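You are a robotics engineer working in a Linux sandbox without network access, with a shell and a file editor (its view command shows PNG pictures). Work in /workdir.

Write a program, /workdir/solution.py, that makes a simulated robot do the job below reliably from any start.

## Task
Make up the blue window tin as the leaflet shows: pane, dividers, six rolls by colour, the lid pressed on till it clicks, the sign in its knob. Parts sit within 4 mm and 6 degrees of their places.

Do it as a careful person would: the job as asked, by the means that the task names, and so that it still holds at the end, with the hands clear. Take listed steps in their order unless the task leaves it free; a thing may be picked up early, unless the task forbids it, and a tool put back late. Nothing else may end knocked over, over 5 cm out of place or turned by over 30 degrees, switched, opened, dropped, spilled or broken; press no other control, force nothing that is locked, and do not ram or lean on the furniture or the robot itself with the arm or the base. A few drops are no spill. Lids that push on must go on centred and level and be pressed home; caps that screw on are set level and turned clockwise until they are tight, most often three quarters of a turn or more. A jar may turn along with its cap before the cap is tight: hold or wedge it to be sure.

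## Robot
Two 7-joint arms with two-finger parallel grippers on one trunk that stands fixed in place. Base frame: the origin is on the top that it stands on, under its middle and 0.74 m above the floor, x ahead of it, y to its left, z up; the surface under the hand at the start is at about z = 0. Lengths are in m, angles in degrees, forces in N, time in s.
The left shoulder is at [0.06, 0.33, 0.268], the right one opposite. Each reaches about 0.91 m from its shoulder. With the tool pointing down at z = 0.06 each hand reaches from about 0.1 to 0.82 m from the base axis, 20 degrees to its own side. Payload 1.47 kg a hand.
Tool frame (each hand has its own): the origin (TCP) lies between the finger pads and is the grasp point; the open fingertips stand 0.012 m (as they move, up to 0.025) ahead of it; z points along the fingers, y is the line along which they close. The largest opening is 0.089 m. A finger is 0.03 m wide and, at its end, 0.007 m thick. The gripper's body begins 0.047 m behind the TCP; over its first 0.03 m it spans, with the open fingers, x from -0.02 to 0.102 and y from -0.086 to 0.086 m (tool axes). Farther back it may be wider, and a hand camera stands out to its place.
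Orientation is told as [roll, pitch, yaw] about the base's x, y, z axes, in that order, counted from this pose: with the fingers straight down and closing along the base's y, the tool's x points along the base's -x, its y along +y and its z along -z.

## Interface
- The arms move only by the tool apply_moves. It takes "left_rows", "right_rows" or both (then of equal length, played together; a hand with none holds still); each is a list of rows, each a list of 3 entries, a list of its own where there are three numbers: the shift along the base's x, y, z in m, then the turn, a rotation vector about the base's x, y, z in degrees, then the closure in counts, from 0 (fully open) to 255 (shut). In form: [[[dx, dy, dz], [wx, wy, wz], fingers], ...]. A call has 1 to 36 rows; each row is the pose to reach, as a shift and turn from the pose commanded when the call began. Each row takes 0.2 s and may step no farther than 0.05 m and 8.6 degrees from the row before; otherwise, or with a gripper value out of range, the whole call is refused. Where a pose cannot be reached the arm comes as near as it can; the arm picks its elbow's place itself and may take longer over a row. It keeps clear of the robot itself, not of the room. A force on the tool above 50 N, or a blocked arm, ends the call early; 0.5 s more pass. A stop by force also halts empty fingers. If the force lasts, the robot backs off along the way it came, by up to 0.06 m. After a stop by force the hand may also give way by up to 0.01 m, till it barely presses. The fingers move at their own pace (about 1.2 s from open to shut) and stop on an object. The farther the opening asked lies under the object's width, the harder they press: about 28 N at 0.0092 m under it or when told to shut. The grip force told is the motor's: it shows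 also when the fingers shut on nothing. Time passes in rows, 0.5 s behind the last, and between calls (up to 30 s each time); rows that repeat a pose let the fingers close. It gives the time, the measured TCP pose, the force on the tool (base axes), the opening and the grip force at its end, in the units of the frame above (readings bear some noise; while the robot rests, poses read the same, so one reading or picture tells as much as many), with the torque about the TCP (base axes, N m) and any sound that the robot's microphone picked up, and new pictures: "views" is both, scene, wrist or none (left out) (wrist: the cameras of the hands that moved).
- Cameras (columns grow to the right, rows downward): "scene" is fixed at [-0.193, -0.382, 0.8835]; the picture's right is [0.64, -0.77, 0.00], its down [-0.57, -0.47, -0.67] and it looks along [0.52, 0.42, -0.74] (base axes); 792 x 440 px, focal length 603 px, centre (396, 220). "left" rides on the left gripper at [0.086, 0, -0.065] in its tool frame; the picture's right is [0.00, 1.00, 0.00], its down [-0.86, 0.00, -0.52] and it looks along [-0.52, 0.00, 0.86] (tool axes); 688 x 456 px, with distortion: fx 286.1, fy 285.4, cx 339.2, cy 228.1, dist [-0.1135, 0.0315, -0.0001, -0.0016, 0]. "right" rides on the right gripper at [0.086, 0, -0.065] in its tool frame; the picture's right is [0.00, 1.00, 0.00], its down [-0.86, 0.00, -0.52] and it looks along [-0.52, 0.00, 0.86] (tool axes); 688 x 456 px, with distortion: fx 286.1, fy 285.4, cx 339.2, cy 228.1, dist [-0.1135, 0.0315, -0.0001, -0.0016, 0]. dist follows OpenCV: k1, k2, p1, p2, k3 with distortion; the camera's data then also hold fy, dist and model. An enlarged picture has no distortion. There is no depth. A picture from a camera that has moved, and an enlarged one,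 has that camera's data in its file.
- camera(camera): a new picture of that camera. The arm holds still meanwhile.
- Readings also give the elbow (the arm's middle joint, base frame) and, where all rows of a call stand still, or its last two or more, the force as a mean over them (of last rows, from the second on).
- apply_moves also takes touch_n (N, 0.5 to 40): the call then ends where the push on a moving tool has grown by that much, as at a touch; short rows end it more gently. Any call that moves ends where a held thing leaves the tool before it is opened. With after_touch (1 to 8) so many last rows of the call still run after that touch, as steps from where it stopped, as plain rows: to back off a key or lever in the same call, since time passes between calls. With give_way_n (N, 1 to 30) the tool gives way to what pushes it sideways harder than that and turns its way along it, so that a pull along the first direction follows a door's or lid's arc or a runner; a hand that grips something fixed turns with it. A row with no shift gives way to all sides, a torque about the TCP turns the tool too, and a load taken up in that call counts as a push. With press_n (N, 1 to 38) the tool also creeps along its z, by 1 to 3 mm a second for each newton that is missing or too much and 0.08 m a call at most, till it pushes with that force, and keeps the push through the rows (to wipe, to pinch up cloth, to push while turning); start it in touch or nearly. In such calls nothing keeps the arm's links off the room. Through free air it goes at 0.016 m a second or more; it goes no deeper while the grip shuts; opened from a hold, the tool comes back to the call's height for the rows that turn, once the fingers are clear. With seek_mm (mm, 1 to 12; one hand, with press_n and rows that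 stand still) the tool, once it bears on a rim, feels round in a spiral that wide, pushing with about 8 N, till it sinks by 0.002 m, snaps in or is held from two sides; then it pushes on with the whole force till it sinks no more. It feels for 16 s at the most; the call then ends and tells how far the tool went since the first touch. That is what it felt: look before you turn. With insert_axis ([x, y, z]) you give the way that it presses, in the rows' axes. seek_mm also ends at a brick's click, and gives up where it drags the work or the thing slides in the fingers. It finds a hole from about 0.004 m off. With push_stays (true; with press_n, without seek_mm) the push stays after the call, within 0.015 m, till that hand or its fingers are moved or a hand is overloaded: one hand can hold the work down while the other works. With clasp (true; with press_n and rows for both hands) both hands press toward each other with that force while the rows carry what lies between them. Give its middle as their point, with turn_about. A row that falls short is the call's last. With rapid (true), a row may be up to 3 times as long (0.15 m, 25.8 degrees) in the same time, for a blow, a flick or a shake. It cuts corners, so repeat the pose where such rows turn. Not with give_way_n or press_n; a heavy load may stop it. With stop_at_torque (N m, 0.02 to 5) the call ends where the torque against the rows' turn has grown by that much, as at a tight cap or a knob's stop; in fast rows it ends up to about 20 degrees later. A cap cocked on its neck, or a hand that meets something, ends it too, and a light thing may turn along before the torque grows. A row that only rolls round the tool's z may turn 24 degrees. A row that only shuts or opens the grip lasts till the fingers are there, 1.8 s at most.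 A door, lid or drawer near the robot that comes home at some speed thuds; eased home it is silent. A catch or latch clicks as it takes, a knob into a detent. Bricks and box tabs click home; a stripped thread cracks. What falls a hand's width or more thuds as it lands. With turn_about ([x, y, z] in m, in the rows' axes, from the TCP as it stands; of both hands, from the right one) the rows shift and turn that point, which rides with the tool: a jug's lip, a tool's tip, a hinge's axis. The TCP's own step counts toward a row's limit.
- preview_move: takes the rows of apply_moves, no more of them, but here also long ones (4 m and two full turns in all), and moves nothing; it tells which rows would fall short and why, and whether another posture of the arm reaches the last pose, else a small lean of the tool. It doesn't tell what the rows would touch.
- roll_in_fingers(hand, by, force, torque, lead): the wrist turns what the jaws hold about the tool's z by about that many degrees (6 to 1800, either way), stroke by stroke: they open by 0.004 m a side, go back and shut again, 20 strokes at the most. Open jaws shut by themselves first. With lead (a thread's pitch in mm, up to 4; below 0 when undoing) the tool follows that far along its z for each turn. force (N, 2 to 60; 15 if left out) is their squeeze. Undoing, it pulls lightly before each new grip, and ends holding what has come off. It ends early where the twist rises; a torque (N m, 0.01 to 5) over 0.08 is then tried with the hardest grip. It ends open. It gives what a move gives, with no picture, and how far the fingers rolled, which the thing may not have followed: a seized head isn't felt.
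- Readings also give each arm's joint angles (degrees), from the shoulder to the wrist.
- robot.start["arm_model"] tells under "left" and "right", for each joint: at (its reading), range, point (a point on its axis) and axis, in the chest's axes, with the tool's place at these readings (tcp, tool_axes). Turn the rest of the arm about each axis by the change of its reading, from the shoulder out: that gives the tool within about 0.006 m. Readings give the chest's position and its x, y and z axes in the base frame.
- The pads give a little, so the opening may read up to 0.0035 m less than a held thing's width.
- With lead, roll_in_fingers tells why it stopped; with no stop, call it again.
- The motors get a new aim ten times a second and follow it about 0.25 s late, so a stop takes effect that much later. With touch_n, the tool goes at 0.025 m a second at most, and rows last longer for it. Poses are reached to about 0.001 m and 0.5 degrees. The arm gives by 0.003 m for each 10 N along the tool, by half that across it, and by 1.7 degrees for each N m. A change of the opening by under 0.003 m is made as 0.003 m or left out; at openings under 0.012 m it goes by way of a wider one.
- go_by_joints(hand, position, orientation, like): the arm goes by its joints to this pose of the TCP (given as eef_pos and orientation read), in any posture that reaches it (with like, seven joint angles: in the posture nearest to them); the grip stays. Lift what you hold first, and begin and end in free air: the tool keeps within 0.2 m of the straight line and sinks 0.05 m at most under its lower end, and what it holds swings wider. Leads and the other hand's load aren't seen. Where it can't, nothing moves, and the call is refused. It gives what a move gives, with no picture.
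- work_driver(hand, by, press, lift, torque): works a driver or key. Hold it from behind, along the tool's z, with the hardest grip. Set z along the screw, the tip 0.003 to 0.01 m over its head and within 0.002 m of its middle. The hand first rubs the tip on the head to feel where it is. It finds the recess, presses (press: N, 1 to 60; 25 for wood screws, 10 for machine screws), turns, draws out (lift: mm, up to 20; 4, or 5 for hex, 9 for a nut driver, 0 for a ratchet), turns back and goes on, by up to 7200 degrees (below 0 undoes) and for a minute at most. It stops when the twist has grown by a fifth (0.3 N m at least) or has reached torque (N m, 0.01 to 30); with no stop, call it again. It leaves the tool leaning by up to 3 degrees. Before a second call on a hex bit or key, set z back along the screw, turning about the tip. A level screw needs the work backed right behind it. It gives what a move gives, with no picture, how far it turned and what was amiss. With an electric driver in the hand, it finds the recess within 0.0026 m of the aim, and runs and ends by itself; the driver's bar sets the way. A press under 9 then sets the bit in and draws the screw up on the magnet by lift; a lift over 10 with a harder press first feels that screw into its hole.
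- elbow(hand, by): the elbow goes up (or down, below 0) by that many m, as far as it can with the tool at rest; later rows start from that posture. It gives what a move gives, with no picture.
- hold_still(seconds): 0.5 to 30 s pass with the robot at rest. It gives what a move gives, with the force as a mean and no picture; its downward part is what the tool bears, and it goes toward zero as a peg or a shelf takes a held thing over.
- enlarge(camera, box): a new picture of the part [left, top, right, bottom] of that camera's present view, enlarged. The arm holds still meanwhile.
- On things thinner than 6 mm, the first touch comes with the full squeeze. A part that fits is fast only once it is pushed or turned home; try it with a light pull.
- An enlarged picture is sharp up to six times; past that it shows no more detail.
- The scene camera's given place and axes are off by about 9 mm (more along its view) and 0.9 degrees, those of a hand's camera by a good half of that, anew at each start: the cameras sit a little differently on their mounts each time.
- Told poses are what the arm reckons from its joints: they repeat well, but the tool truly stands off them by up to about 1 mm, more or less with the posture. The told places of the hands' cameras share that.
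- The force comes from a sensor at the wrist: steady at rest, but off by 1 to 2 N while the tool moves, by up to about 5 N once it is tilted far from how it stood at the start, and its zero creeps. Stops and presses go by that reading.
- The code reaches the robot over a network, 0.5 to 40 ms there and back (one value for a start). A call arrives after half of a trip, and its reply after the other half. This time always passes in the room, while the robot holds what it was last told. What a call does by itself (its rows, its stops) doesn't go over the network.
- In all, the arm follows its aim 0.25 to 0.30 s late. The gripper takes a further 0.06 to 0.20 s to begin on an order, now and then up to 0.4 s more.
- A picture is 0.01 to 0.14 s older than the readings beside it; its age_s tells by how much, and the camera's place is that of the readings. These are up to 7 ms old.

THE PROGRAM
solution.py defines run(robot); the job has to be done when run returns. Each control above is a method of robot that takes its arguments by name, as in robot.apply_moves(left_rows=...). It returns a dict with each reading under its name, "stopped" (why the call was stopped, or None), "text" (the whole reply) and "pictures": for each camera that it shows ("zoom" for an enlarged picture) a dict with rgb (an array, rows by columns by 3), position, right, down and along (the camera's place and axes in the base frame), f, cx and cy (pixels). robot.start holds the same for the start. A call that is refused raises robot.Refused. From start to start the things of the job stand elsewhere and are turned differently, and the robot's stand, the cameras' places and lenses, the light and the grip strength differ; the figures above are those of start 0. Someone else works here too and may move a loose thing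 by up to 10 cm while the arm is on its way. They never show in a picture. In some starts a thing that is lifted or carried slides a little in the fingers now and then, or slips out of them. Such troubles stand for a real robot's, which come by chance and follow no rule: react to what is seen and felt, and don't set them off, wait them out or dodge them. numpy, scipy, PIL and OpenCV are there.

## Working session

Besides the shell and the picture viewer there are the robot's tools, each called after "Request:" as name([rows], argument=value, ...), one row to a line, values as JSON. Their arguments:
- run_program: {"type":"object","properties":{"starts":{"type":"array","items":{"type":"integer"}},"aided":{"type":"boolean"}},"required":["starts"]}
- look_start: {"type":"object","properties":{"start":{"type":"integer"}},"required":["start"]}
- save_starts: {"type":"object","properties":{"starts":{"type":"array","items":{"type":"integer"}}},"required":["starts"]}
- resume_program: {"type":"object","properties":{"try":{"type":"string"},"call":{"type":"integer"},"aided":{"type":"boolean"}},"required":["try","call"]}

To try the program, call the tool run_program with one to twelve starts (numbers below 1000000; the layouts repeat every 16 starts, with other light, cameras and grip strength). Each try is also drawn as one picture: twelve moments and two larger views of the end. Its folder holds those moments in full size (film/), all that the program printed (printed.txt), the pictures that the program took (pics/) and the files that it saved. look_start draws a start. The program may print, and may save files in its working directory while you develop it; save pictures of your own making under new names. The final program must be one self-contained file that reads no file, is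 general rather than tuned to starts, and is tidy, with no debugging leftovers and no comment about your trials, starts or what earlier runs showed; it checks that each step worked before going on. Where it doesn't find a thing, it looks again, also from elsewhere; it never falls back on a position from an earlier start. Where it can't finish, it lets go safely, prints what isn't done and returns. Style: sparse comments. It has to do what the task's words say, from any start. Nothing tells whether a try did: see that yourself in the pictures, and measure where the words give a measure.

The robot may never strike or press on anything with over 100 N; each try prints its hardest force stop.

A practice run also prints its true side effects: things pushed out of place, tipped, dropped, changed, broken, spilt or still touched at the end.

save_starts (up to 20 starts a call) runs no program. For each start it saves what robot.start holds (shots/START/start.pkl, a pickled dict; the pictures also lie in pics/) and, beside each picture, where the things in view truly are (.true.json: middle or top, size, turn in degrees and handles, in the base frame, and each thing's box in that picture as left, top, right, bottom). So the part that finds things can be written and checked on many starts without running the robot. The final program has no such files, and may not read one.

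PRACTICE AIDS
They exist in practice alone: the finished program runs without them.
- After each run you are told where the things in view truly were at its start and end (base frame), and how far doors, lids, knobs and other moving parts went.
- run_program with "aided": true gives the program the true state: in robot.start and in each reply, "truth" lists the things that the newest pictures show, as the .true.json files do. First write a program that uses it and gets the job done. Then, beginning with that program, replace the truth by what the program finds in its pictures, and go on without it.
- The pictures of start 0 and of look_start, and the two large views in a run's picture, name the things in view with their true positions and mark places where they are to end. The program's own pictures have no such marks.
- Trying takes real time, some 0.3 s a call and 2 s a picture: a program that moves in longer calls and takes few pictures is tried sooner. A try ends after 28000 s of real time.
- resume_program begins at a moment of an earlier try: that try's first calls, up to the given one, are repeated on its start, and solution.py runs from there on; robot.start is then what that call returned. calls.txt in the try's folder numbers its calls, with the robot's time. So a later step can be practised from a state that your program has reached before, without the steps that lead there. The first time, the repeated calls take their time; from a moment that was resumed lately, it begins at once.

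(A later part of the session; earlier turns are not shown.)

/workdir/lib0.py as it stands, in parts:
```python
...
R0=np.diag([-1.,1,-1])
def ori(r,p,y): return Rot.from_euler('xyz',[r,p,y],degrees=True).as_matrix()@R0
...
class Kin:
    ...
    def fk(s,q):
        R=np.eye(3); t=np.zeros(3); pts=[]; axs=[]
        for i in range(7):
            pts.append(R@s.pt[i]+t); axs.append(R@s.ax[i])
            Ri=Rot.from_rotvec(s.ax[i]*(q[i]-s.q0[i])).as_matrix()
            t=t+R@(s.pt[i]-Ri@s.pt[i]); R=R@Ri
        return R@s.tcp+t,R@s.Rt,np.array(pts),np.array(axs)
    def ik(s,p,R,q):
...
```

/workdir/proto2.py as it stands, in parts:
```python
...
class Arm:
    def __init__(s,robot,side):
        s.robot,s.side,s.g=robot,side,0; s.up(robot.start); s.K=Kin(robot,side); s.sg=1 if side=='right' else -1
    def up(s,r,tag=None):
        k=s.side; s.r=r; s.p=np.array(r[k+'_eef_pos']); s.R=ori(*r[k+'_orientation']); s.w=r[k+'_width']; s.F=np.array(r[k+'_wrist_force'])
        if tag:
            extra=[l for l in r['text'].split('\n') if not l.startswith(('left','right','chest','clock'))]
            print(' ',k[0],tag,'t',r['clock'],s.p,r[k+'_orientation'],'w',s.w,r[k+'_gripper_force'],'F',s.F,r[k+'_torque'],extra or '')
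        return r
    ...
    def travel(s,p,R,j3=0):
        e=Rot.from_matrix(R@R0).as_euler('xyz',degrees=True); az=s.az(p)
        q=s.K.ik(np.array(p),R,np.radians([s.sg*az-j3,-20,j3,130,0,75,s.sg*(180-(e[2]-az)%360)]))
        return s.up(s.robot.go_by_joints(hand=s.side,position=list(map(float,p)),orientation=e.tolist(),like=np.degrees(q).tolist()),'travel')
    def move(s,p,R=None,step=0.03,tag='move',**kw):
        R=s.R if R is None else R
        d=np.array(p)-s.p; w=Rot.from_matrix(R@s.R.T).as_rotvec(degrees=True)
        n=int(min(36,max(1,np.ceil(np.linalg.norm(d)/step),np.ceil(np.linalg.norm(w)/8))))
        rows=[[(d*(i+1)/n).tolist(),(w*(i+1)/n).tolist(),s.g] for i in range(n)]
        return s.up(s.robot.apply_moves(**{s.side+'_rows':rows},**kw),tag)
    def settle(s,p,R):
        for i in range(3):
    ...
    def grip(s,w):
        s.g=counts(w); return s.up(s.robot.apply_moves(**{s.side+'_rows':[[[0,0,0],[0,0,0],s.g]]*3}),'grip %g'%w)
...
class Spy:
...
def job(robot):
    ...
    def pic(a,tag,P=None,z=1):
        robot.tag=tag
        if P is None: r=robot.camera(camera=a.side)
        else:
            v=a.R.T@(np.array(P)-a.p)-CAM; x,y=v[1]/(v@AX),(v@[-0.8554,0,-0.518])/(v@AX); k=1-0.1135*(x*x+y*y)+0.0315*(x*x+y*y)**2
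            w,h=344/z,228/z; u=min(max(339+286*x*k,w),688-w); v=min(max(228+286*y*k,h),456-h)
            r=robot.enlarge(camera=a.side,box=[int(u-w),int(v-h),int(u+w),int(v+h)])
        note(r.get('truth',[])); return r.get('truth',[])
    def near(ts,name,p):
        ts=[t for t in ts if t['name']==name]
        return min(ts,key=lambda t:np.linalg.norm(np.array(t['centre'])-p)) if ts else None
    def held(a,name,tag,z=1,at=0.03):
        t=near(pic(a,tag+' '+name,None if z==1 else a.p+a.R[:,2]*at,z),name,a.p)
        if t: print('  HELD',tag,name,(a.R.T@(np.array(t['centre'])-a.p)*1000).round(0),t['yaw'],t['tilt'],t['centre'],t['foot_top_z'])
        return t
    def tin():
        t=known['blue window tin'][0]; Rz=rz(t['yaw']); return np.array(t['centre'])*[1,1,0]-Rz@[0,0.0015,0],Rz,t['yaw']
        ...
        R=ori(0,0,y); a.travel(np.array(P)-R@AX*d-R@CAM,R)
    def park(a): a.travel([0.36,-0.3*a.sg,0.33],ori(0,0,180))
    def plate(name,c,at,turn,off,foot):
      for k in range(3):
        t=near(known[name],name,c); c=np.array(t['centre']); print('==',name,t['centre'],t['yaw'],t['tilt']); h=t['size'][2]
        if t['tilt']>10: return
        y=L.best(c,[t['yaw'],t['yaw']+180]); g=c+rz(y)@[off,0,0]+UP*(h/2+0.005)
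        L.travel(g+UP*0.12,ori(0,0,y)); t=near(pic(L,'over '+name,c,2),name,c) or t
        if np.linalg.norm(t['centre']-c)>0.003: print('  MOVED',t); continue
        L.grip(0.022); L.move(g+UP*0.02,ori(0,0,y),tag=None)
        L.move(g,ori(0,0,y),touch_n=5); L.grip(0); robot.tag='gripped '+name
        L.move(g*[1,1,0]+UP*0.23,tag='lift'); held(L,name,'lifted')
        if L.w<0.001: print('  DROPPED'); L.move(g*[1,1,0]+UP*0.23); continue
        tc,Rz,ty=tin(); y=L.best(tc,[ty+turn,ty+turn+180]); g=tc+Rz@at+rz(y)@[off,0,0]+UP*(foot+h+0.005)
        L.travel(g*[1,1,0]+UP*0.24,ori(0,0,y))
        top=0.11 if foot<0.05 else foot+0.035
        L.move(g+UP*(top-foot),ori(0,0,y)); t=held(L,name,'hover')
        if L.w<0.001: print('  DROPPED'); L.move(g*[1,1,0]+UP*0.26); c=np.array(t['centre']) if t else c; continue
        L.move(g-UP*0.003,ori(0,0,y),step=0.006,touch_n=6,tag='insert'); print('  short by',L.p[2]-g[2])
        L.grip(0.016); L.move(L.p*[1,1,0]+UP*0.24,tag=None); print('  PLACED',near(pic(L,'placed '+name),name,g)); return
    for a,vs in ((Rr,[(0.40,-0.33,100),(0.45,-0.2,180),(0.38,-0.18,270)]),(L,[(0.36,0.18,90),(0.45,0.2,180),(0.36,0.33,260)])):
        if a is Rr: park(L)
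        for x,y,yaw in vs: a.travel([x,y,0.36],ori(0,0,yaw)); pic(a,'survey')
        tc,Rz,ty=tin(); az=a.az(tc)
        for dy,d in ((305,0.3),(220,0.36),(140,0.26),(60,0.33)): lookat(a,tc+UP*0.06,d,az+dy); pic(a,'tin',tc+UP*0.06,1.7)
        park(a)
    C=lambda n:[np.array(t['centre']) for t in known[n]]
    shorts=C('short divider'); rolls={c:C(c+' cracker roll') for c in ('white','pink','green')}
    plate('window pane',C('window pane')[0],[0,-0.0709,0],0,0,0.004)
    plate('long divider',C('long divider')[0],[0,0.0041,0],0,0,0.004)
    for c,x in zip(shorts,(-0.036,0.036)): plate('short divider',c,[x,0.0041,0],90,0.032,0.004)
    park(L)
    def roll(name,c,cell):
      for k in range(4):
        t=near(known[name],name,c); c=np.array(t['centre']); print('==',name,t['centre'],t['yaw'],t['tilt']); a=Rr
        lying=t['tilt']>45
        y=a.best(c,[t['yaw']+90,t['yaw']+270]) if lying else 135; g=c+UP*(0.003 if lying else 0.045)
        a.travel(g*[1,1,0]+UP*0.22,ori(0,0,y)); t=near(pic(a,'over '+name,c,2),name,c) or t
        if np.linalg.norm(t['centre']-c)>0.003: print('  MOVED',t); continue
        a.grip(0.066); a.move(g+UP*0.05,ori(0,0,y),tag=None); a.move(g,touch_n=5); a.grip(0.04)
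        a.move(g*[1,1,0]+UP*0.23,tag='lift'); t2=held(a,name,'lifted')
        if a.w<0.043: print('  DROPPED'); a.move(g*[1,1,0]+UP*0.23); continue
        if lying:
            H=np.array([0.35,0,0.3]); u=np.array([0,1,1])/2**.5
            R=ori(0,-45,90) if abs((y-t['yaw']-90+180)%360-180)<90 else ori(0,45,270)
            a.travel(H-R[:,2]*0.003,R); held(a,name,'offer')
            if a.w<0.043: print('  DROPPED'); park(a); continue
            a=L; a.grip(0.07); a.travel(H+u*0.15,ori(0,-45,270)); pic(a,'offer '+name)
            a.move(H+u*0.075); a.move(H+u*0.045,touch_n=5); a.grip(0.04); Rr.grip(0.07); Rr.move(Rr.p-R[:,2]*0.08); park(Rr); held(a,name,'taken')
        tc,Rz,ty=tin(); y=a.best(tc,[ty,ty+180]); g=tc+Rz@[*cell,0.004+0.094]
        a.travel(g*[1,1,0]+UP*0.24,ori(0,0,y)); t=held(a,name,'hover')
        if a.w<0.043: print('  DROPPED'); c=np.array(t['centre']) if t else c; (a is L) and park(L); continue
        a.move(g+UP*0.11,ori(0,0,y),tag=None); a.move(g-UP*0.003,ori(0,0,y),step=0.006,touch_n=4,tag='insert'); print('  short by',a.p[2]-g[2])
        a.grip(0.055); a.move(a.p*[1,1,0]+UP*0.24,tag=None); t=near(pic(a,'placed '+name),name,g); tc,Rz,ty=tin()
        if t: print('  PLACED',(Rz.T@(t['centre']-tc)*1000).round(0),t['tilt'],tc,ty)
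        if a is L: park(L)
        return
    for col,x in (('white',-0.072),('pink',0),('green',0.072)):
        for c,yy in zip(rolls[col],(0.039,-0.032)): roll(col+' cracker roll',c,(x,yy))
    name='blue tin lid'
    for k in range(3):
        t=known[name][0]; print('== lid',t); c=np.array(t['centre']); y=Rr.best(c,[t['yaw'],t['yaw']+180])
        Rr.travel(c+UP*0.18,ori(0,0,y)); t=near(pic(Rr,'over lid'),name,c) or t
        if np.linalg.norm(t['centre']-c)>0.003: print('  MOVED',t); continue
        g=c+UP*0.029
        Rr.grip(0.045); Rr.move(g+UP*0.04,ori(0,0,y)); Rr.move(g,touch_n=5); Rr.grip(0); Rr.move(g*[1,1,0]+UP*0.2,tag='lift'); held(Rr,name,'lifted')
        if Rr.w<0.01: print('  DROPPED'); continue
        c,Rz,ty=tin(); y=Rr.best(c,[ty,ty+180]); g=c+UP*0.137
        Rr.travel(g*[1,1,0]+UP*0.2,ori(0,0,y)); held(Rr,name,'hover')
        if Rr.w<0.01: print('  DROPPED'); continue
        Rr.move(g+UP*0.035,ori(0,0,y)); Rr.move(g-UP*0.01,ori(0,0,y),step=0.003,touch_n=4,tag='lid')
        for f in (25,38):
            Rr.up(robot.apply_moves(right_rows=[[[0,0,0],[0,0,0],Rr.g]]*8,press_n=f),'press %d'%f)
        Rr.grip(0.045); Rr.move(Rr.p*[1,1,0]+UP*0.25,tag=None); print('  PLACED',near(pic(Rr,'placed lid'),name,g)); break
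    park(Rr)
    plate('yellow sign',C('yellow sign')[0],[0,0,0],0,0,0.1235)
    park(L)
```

View /workdir/v/a.png

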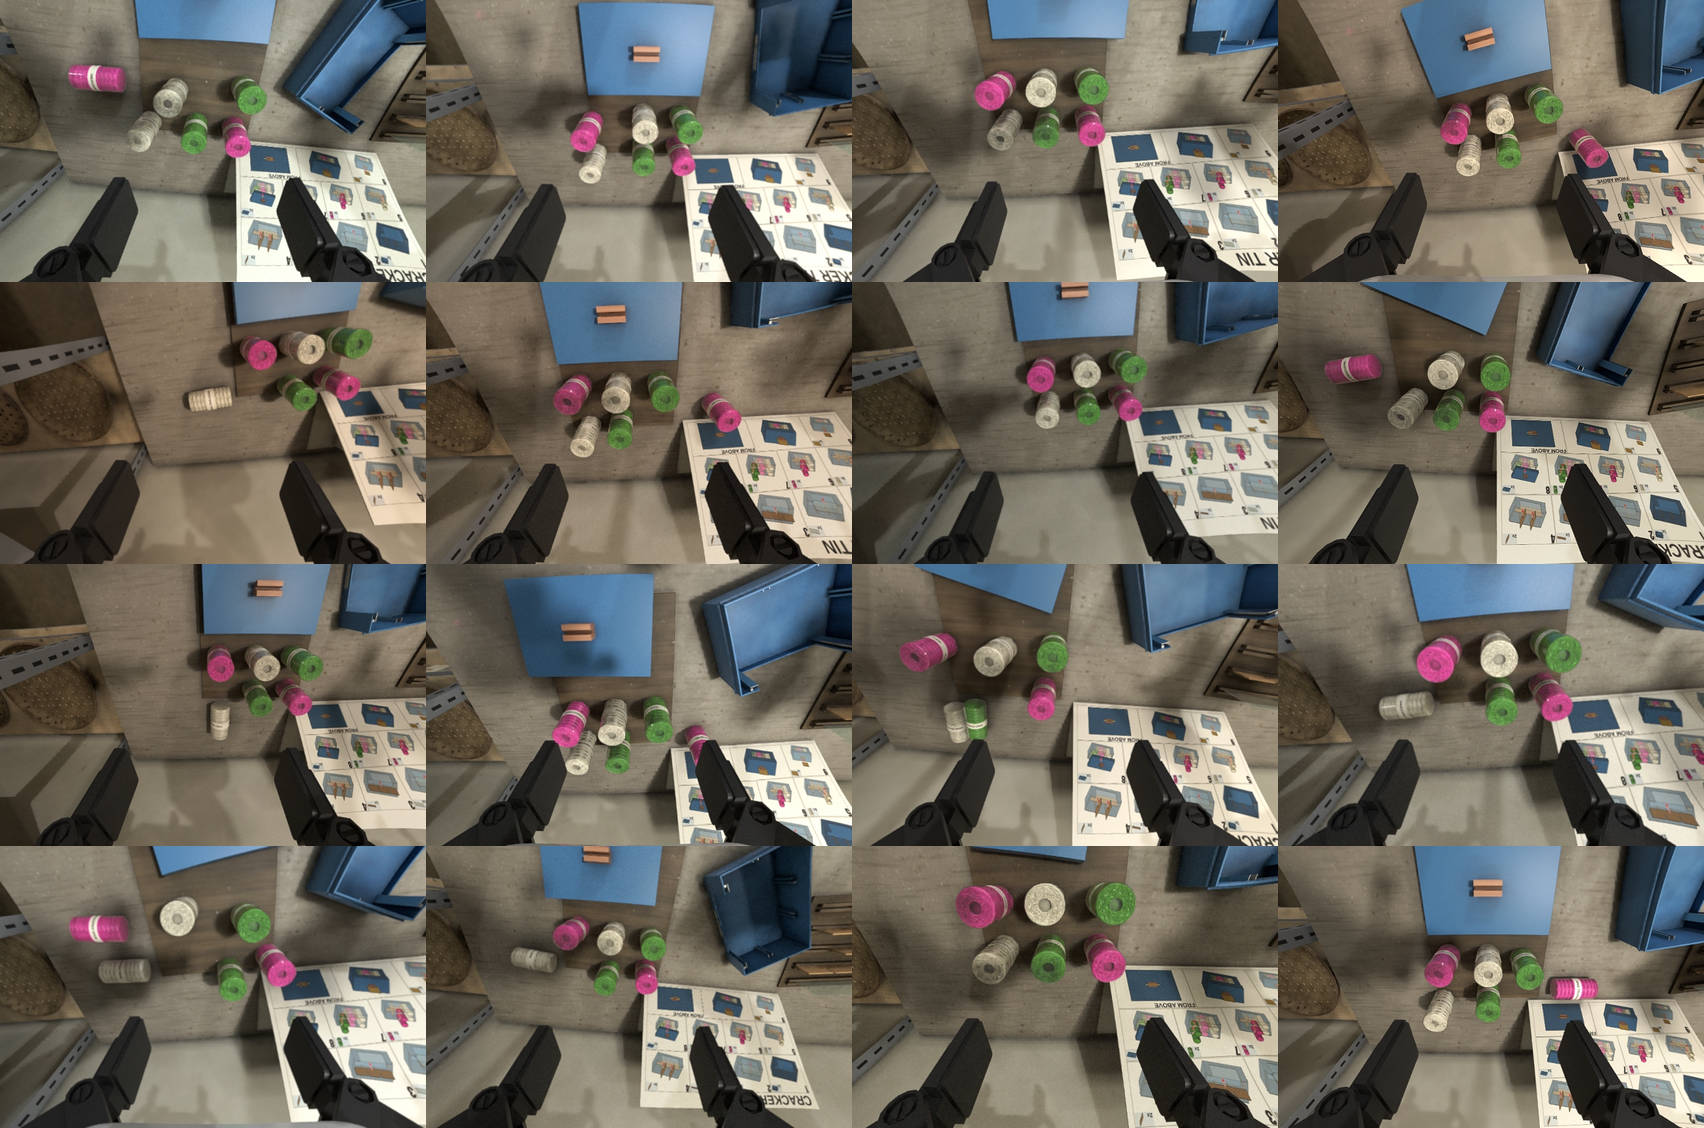

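```bash
cd /workdir && cat > /tmp/k.py <<'E'
import sys; sys.path.insert(0,'/workdir')
from lib0 import *
class R: start=pickle.load(open('/workdir/shots/12/start.pkl','rb'))
K=Kin(R,'left'); sg=-1
def sol(p,Rm,j3=0):
    e=Rot.from_matrix(Rm@R0).as_euler('xyz',degrees=True); az=np.degrees(np.arctan2(p[1]+0.33*sg,p[0]-0.06))
    q=K.ik(np.array(p),Rm,np.radians([sg*az-j3,-20,j3,130,0,75,sg*(180-(e[2]-az)%360)]))
    P,Q,pts,_=K.fk(q); return np.degrees(q).round(0),round(np.linalg.norm(P-p)*1000,1),pts[3].round(2),pts[4].round(2)
print(np.degrees(K.lim).round())
for z in (0.19,0.08,0.068):
  for x in (0.2137,0.19): print(x,z,sol([x,0.3218,z],ori(0,0,94)))
for j3 in (-60,-30,30,60): print(j3,sol([0.19,0.3218,0.068],ori(0,0,94),j3))
for t in (-30,-20,20,30): print(t,sol([0.19,0.3218,0.068],ori(0,t,94)))
print(sol([0.19,0.3218,0.068],ori(0,0,274)))
m=pickle.load(open('/workdir/runs/010_start12/meta.pkl','rb'))
for e in m[-4:]: print(e['tag'],e['state']['left_joint angles'],e['state']['left_eef_pos'])
E
python3 /tmp/k.py; ls runs/010_start12/film; python3 -c "
import json,numpy as np
for n in range(16):
    T={}
    for c in ('scene','left','right'):
        d=json.load(open(f'shots/{n}/pics/000_{c}.true.json')); d=d if isinstance(d,list) else d['things']
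        for t in d: T[t['name'],tuple(t['centre'])]=t
    print(n,[(k[0][0],k[1][:2],'L%d'%t['yaw'] if t['tilt']>45 else '') for k,t in sorted(T.items()) if 'cracker roll' in k[0]], [k[1][:2] for k in T if k[0]=='yellow sign'])
" | tr -d "'"
```

```text
[[-175.  175.]
 [-116.  118.]
 [-175.  175.]
 [  -3.  181.]
 [-175.  175.]
 [ -95.  178.]
 [-175.  175.]]
0.2137 0.19 (array([  3., -75.,   0., 171.,  -0.,  85., -83.]), np.float64(0.0), array([-0.21,  0.34,  0.39]), array([0.14, 0.33, 0.44]))
0.19 0.19 (array([  4., -84.,   0., 173.,  -0.,  92., -82.]), np.float64(0.0), array([-0.23,  0.35,  0.35]), array([0.11, 0.33, 0.44]))
0.2137 0.08 (array([  3., -73.,   0., 188.,  -0.,  65., -83.]), np.float64(0.0), array([-0.2 ,  0.34,  0.4 ]), array([0.14, 0.33, 0.33]))
0.19 0.08 (array([  4., -94.,   0., 192.,  -0.,  82., -82.]), np.float64(0.0), array([-0.24,  0.35,  0.3 ]), array([0.11, 0.33, 0.33]))
0.2137 0.068 (array([  3., -70.,   0., 190.,  -0.,  61., -83.]), np.float64(0.0), array([-0.2 ,  0.34,  0.42]), array([0.14, 0.33, 0.31]))
0.19 0.068 (array([  4., -95.,   0., 194.,  -0.,  80., -82.]), np.float64(0.0), array([-0.24,  0.35,  0.3 ]), array([0.11, 0.33, 0.31]))
-60 (array([  24., -105.,  -60.,  191.,  -58.,  100.,  -53.]), np.float64(0.0), array([-0.19,  0.49,  0.22]), array([0.13, 0.36, 0.31]))
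-30 (array([ 10., -96., -30., 194., -30.,  84., -69.]), np.float64(0.0), array([-0.23,  0.41,  0.29]), array([0.12, 0.34, 0.31]))
30 (array([ -3., -96.,  30., 194.,  30.,  84., -96.]), np.float64(0.0), array([-0.23,  0.29,  0.29]), array([0.12, 0.31, 0.31]))
60 (array([ -16., -105.,   60.,  191.,   58.,  100., -112.]), np.float64(0.0), array([-0.2 ,  0.2 ,  0.22]), array([0.12, 0.29, 0.31]))
-30 (array([ 40., -44.,   0., 182., -23.,  66., -32.]), np.float64(0.0), array([-0.07,  0.44,  0.52]), array([0.15, 0.25, 0.31]))
-20 (array([ 31., -62.,   0., 187., -18.,  68., -46.]), np.float64(0.0), array([-0.14,  0.45,  0.45]), array([0.14, 0.28, 0.32]))
20 (array([ -29.,  -76.,    0.,  191.,   19.,   74., -121.]), np.float64(0.0), array([-0.18,  0.2 ,  0.39]), array([0.12, 0.36, 0.31]))
30 (array([ -39.,  -56.,    0.,  187.,   26.,   69., -139.]), np.float64(0.0), array([-0.1 ,  0.2 ,  0.48]), array([0.14, 0.39, 0.31]))
(array([  4., -95.,   0., 194.,  -0.,  80.,  98.]), np.float64(0.0), array([-0.24,  0.35,  0.3 ]), array([0.11, 0.33, 0.31]))
over yellow sign [4.5, -76.1, -1.1, 171.4, -1.0, 84.6, -81.8] [0.2125, 0.3215, 0.1883]
lifted yellow sign [68.8, -93.2, -30.7, 159.6, -32.9, 110.7, -28.1] [0.2124, 0.3207, 0.2308]
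hover yellow sign [54.1, -16.9, 1.5, 135.8, 0.4, 61.0, 41.4] [0.2737, 0.0174, 0.2193]
placed yellow sign [53.4, -17.7, 2.0, 133.0, 1.0, 64.9, 41.0] [0.273, 0.0167, 0.2396]
00_0s.png
01_21s.png
02_47s.png
03_67s.png
04_91s.png
05_110s.png
06_141s.png
07_168s.png
08_212s.png
09_253s.png
10_319s.png
11_364s.png
0 [(g, (0.379, -0.058), ), (g, (0.462, -0.158), ), (p, (0.356, -0.355), L174), (p, (0.471, -0.074), ), (w, (0.386, -0.199), ), (w, (0.458, -0.265), )] [(0.293, 0.447)]
1 [(g, (0.422, -0.203), ), (g, (0.504, -0.288), ), (p, (0.441, -0.407), ), (p, (0.504, -0.203), ), (w, (0.422, -0.288), ), (w, (0.528, -0.405), )] [(0.28, 0.286)]
2 [(g, (0.395, -0.166), ), (g, (0.48, -0.247), ), (p, (0.402, -0.336), ), (p, (0.477, -0.162), ), (w, (0.398, -0.251), ), (w, (0.484, -0.332), )] [(0.222, 0.36)]
3 [(g, (0.388, -0.227), ), (g, (0.489, -0.287), ), (p, (0.432, -0.391), ), (p, (0.496, -0.099), ), (w, (0.41, -0.309), ), (w, (0.512, -0.37), )] [(0.234, 0.274)]
4 [(g, (0.389, -0.221), ), (g, (0.495, -0.293), ), (p, (0.415, -0.389), ), (p, (0.47, -0.209), ), (w, (0.402, -0.305), ), (w, (0.53, -0.477), L10)] [(0.199, 0.296)]
5 [(g, (0.448, -0.161), ), (g, (0.532, -0.244), ), (p, (0.452, -0.331), ), (p, (0.498, -0.03), ), (w, (0.45, -0.246), ), (w, (0.554, -0.322), )] [(0.251, 0.381)]
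6 [(g, (0.374, -0.199), ), (g, (0.465, -0.274), ), (p, (0.394, -0.368), ), (p, (0.455, -0.19), ), (w, (0.384, -0.284), ), (w, (0.475, -0.358), )] [(0.205, 0.282)]
7 [(g, (0.39, -0.023), ), (g, (0.468, -0.111), ), (p, (0.39, -0.315), L-174), (p, (0.471, -0.027), ), (w, (0.386, -0.108), ), (w, (0.464, -0.196), )] [(0.266, 0.474)]
8 [(g, (0.43, -0.287), ), (g, (0.514, -0.37), ), (p, (0.433, -0.457), ), (p, (0.512, -0.285), ), (w, (0.432, -0.372), ), (w, (0.607, -0.449), L-91)] [(0.285, 0.167)]
9 [(g, (0.399, -0.356), ), (g, (0.486, -0.435), ), (p, (0.41, -0.525), ), (p, (0.484, -0.249), ), (w, (0.405, -0.44), ), (w, (0.492, -0.52), )] [(0.25, 0.166)]
10 [(g, (0.382, -0.056), ), (g, (0.561, -0.251), L-98), (p, (0.379, -0.281), ), (p, (0.476, -0.078), ), (w, (0.388, -0.157), ), (w, (0.57, -0.303), L-98)] [(0.288, 0.475)]
11 [(g, (0.386, -0.11), ), (g, (0.476, -0.187), ), (p, (0.402, -0.279), ), (p, (0.468, -0.102), ), (w, (0.394, -0.194), ), (w, (0.513, -0.371), L8)] [(0.191, 0.382)]
12 [(g, (0.413, -0.198), ), (g, (0.522, -0.221), ), (p, (0.431, -0.476), L-2), (p, (0.491, -0.141), ), (w, (0.403, -0.309), ), (w, (0.524, -0.447), L2)] [(0.213, 0.322)]
13 [(g, (0.406, -0.046), ), (g, (0.491, -0.148), ), (p, (0.383, -0.214), ), (p, (0.487, -0.056), ), (w, (0.394, -0.13), ), (w, (0.46, -0.339), L-12)] [(0.318, 0.462)]
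14 [(g, (0.393, -0.051), ), (g, (0.476, -0.135), ), (p, (0.395, -0.221), ), (p, (0.475, -0.05), ), (w, (0.394, -0.136), ), (w, (0.477, -0.22), )] [(0.252, 0.457)]
15 [(g, (0.438, -0.199), ), (g, (0.515, -0.27), ), (p, (0.433, -0.356), ), (p, (0.509, -0.07), L1), (w, (0.433, -0.271), ), (w, (0.544, -0.379), )] [(0.296, 0.312)]
```

```bash
cd /workdir
python3 - <<'E'
s=open('proto2.py').read()
s=s.replace("def park(a): a.travel([0.36,-0.3*a.sg,0.33],ori(0,0,180))",
"def park(a): a.travel([0.27,float(np.clip(tin()[0][1]-0.4*a.sg,-0.45,0.55)) if 'blue window tin' in known else -0.35*a.sg,0.4],ori(0,0,180))")
s=s.replace("""        return s.up(s.robot.go_by_joints(hand=s.side,position=list(map(float,p)),orientation=e.tolist(),like=np.degrees(q).tolist()),'travel')""",
"""        try: r=s.up(s.robot.go_by_joints(hand=s.side,position=list(map(float,p)),orientation=e.tolist(),like=np.degrees(q).tolist()),'travel'); s.c=(np.array(p,float),R); return r
        except s.robot.Refused as x: print('  REFUSED',s.side,p,e,np.degrees(q).round(),x); s.move(p,R)""")
s=s.replace("""        R=s.R if R is None else R
        d=np.array(p)-s.p; w=Rot.from_matrix(R@s.R.T).as_rotvec(degrees=True)""","""        R=s.c[1] if R is None else R
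        d=np.array(p)-s.c[0]; w=Rot.from_matrix(R@s.c[1].T).as_rotvec(degrees=True)""")
s=s.replace("""        return s.up(s.robot.apply_moves(**{s.side+'_rows':rows},**kw),tag)
""","""        r=s.up(s.robot.apply_moves(**{s.side+'_rows':rows},**kw),tag); e=s.p-p
        s.c=(s.p,R) if r['stopped'] or np.linalg.norm(e)>0.002 else (np.array(p,float),R)
        print('    err',tag,(e*1000).round(1),Rot.from_matrix(s.R@R.T).as_rotvec(degrees=True).round(1),r['stopped'] or '')
        return r
""")
s=s.replace("s.up(robot.start); s.K","s.up(robot.start); s.c=(s.p,s.R); s.K")
s=s.replace("""L.grip(0.022); L.move(g+UP*0.02,ori(0,0,y),tag=None)""","""L.grip(0.022); L.move(g+UP*0.035,ori(0,0,y),tag=None); t=near(pic(L,'pre '+name),name,c) or t
        if np.linalg.norm(t['centre']-c)>0.003: print('  MOVED late',t); L.move(g*[1,1,0]+UP*0.23); continue""")
s=s.replace("t=held(L,name,'hover')\n","t=held(L,name,'hover'); pic(L,'hoverzoom '+name,L.p+L.R@[0.052,0,0.02],1.9)\n")
s=s.replace("plate('short divider',c,[x,0.0041,0],90,0.032,0.004)","plate('short divider',c,[x,0.0041,0],90,-0.021,0.004)")
s=s.replace("a.grip(0.066); a.move(g+UP*0.05,ori(0,0,y),tag=None); a.move(g,touch_n=5); a.grip(0.04)",
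"""a.grip(0.06 if lying else 0.066); a.move(g+UP*(0.06 if lying else 0.035),ori(0,0,y),tag=None); t=near(pic(a,'pre '+name),name,c) or t
        if np.linalg.norm(t['centre']-c)>0.003: print('  MOVED late',t); a.move(g*[1,1,0]+UP*0.23); continue
        a.move(g,touch_n=8); a.grip(0.04)""")
s=s.replace("R=ori(0,-45,90) if abs((y-t['yaw']-90+180)%360-180)<90 else ori(0,45,270)","R=ori(0,-45,90) if int(c[0]*1000)%2 else ori(0,45,270); print('  offering',R[:,0].round(1))")
s=s.replace("pic(a,'offer '+name)","pic(a,'offer '+name,H+u*0.03,2.5)")
s=s.replace("0.004+0.094]","0.004+0.099]").replace("0.003 if lying else 0.045","0.003 if lying else 0.05").replace("a.move(H+u*0.045,touch_n=5)","a.move(H+u*0.05,touch_n=5)")
s=s.replace("(0.039,-0.032)","(0.039,-0.031)")
s=s.replace("((Rr,[(0.40,-0.33,100),(0.45,-0.2,180),(0.38,-0.18,270)]),(L,[(0.36,0.18,90),(0.45,0.2,180),(0.36,0.33,260)]))",
"((Rr,[(0.42,-0.34,90),(0.47,-0.27,180),(0.42,-0.24,270)]),(L,[(0.34,0.16,90),(0.42,0.22,180),(0.34,0.36,260)]))")
s=s.replace("if a is Rr: park(L)","if a is Rr: L.travel([0.27,0.5,0.4],ori(0,0,180))")
s=s.replace("Rr.grip(0.045); Rr.move(Rr.p*[1,1,0]+UP*0.25","Rr.c=(Rr.p,Rr.c[1]); Rr.grip(0.045); Rr.move(Rr.p*[1,1,0]+UP*0.25")
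s=s.replace("Rr.move(g+UP*0.04,ori(0,0,y)); Rr.move(g,touch_n=5)","Rr.move(g+UP*0.04,ori(0,0,y)); pic(Rr,'pre lid'); Rr.move(g,touch_n=5)")
s=s.replace("""        if L.w<0.001: print('  DROPPED'); L.move(g*[1,1,0]+UP*0.23); continue""","""        if L.w<0.001 or L.p[2]<0.2: print('  DROPPED',L.p); L.move(g*[1,1,0]+UP*0.23); pic(L,'dropped'); continue""")
s=s.replace("""        if a.w<0.043: print('  DROPPED'); a.move(g*[1,1,0]+UP*0.23); continue""","""        if a.w<0.043 or a.p[2]<0.2: print('  DROPPED',a.p); a.move(g*[1,1,0]+UP*0.23); pic(a,'dropped'); continue""")
open('proto3.py','w').write(s); open('solution.py','w').write(s)
E
python3 -c "import ast;ast.parse(open('/workdir/solution.py').read())"
```

```text
(no output)
```

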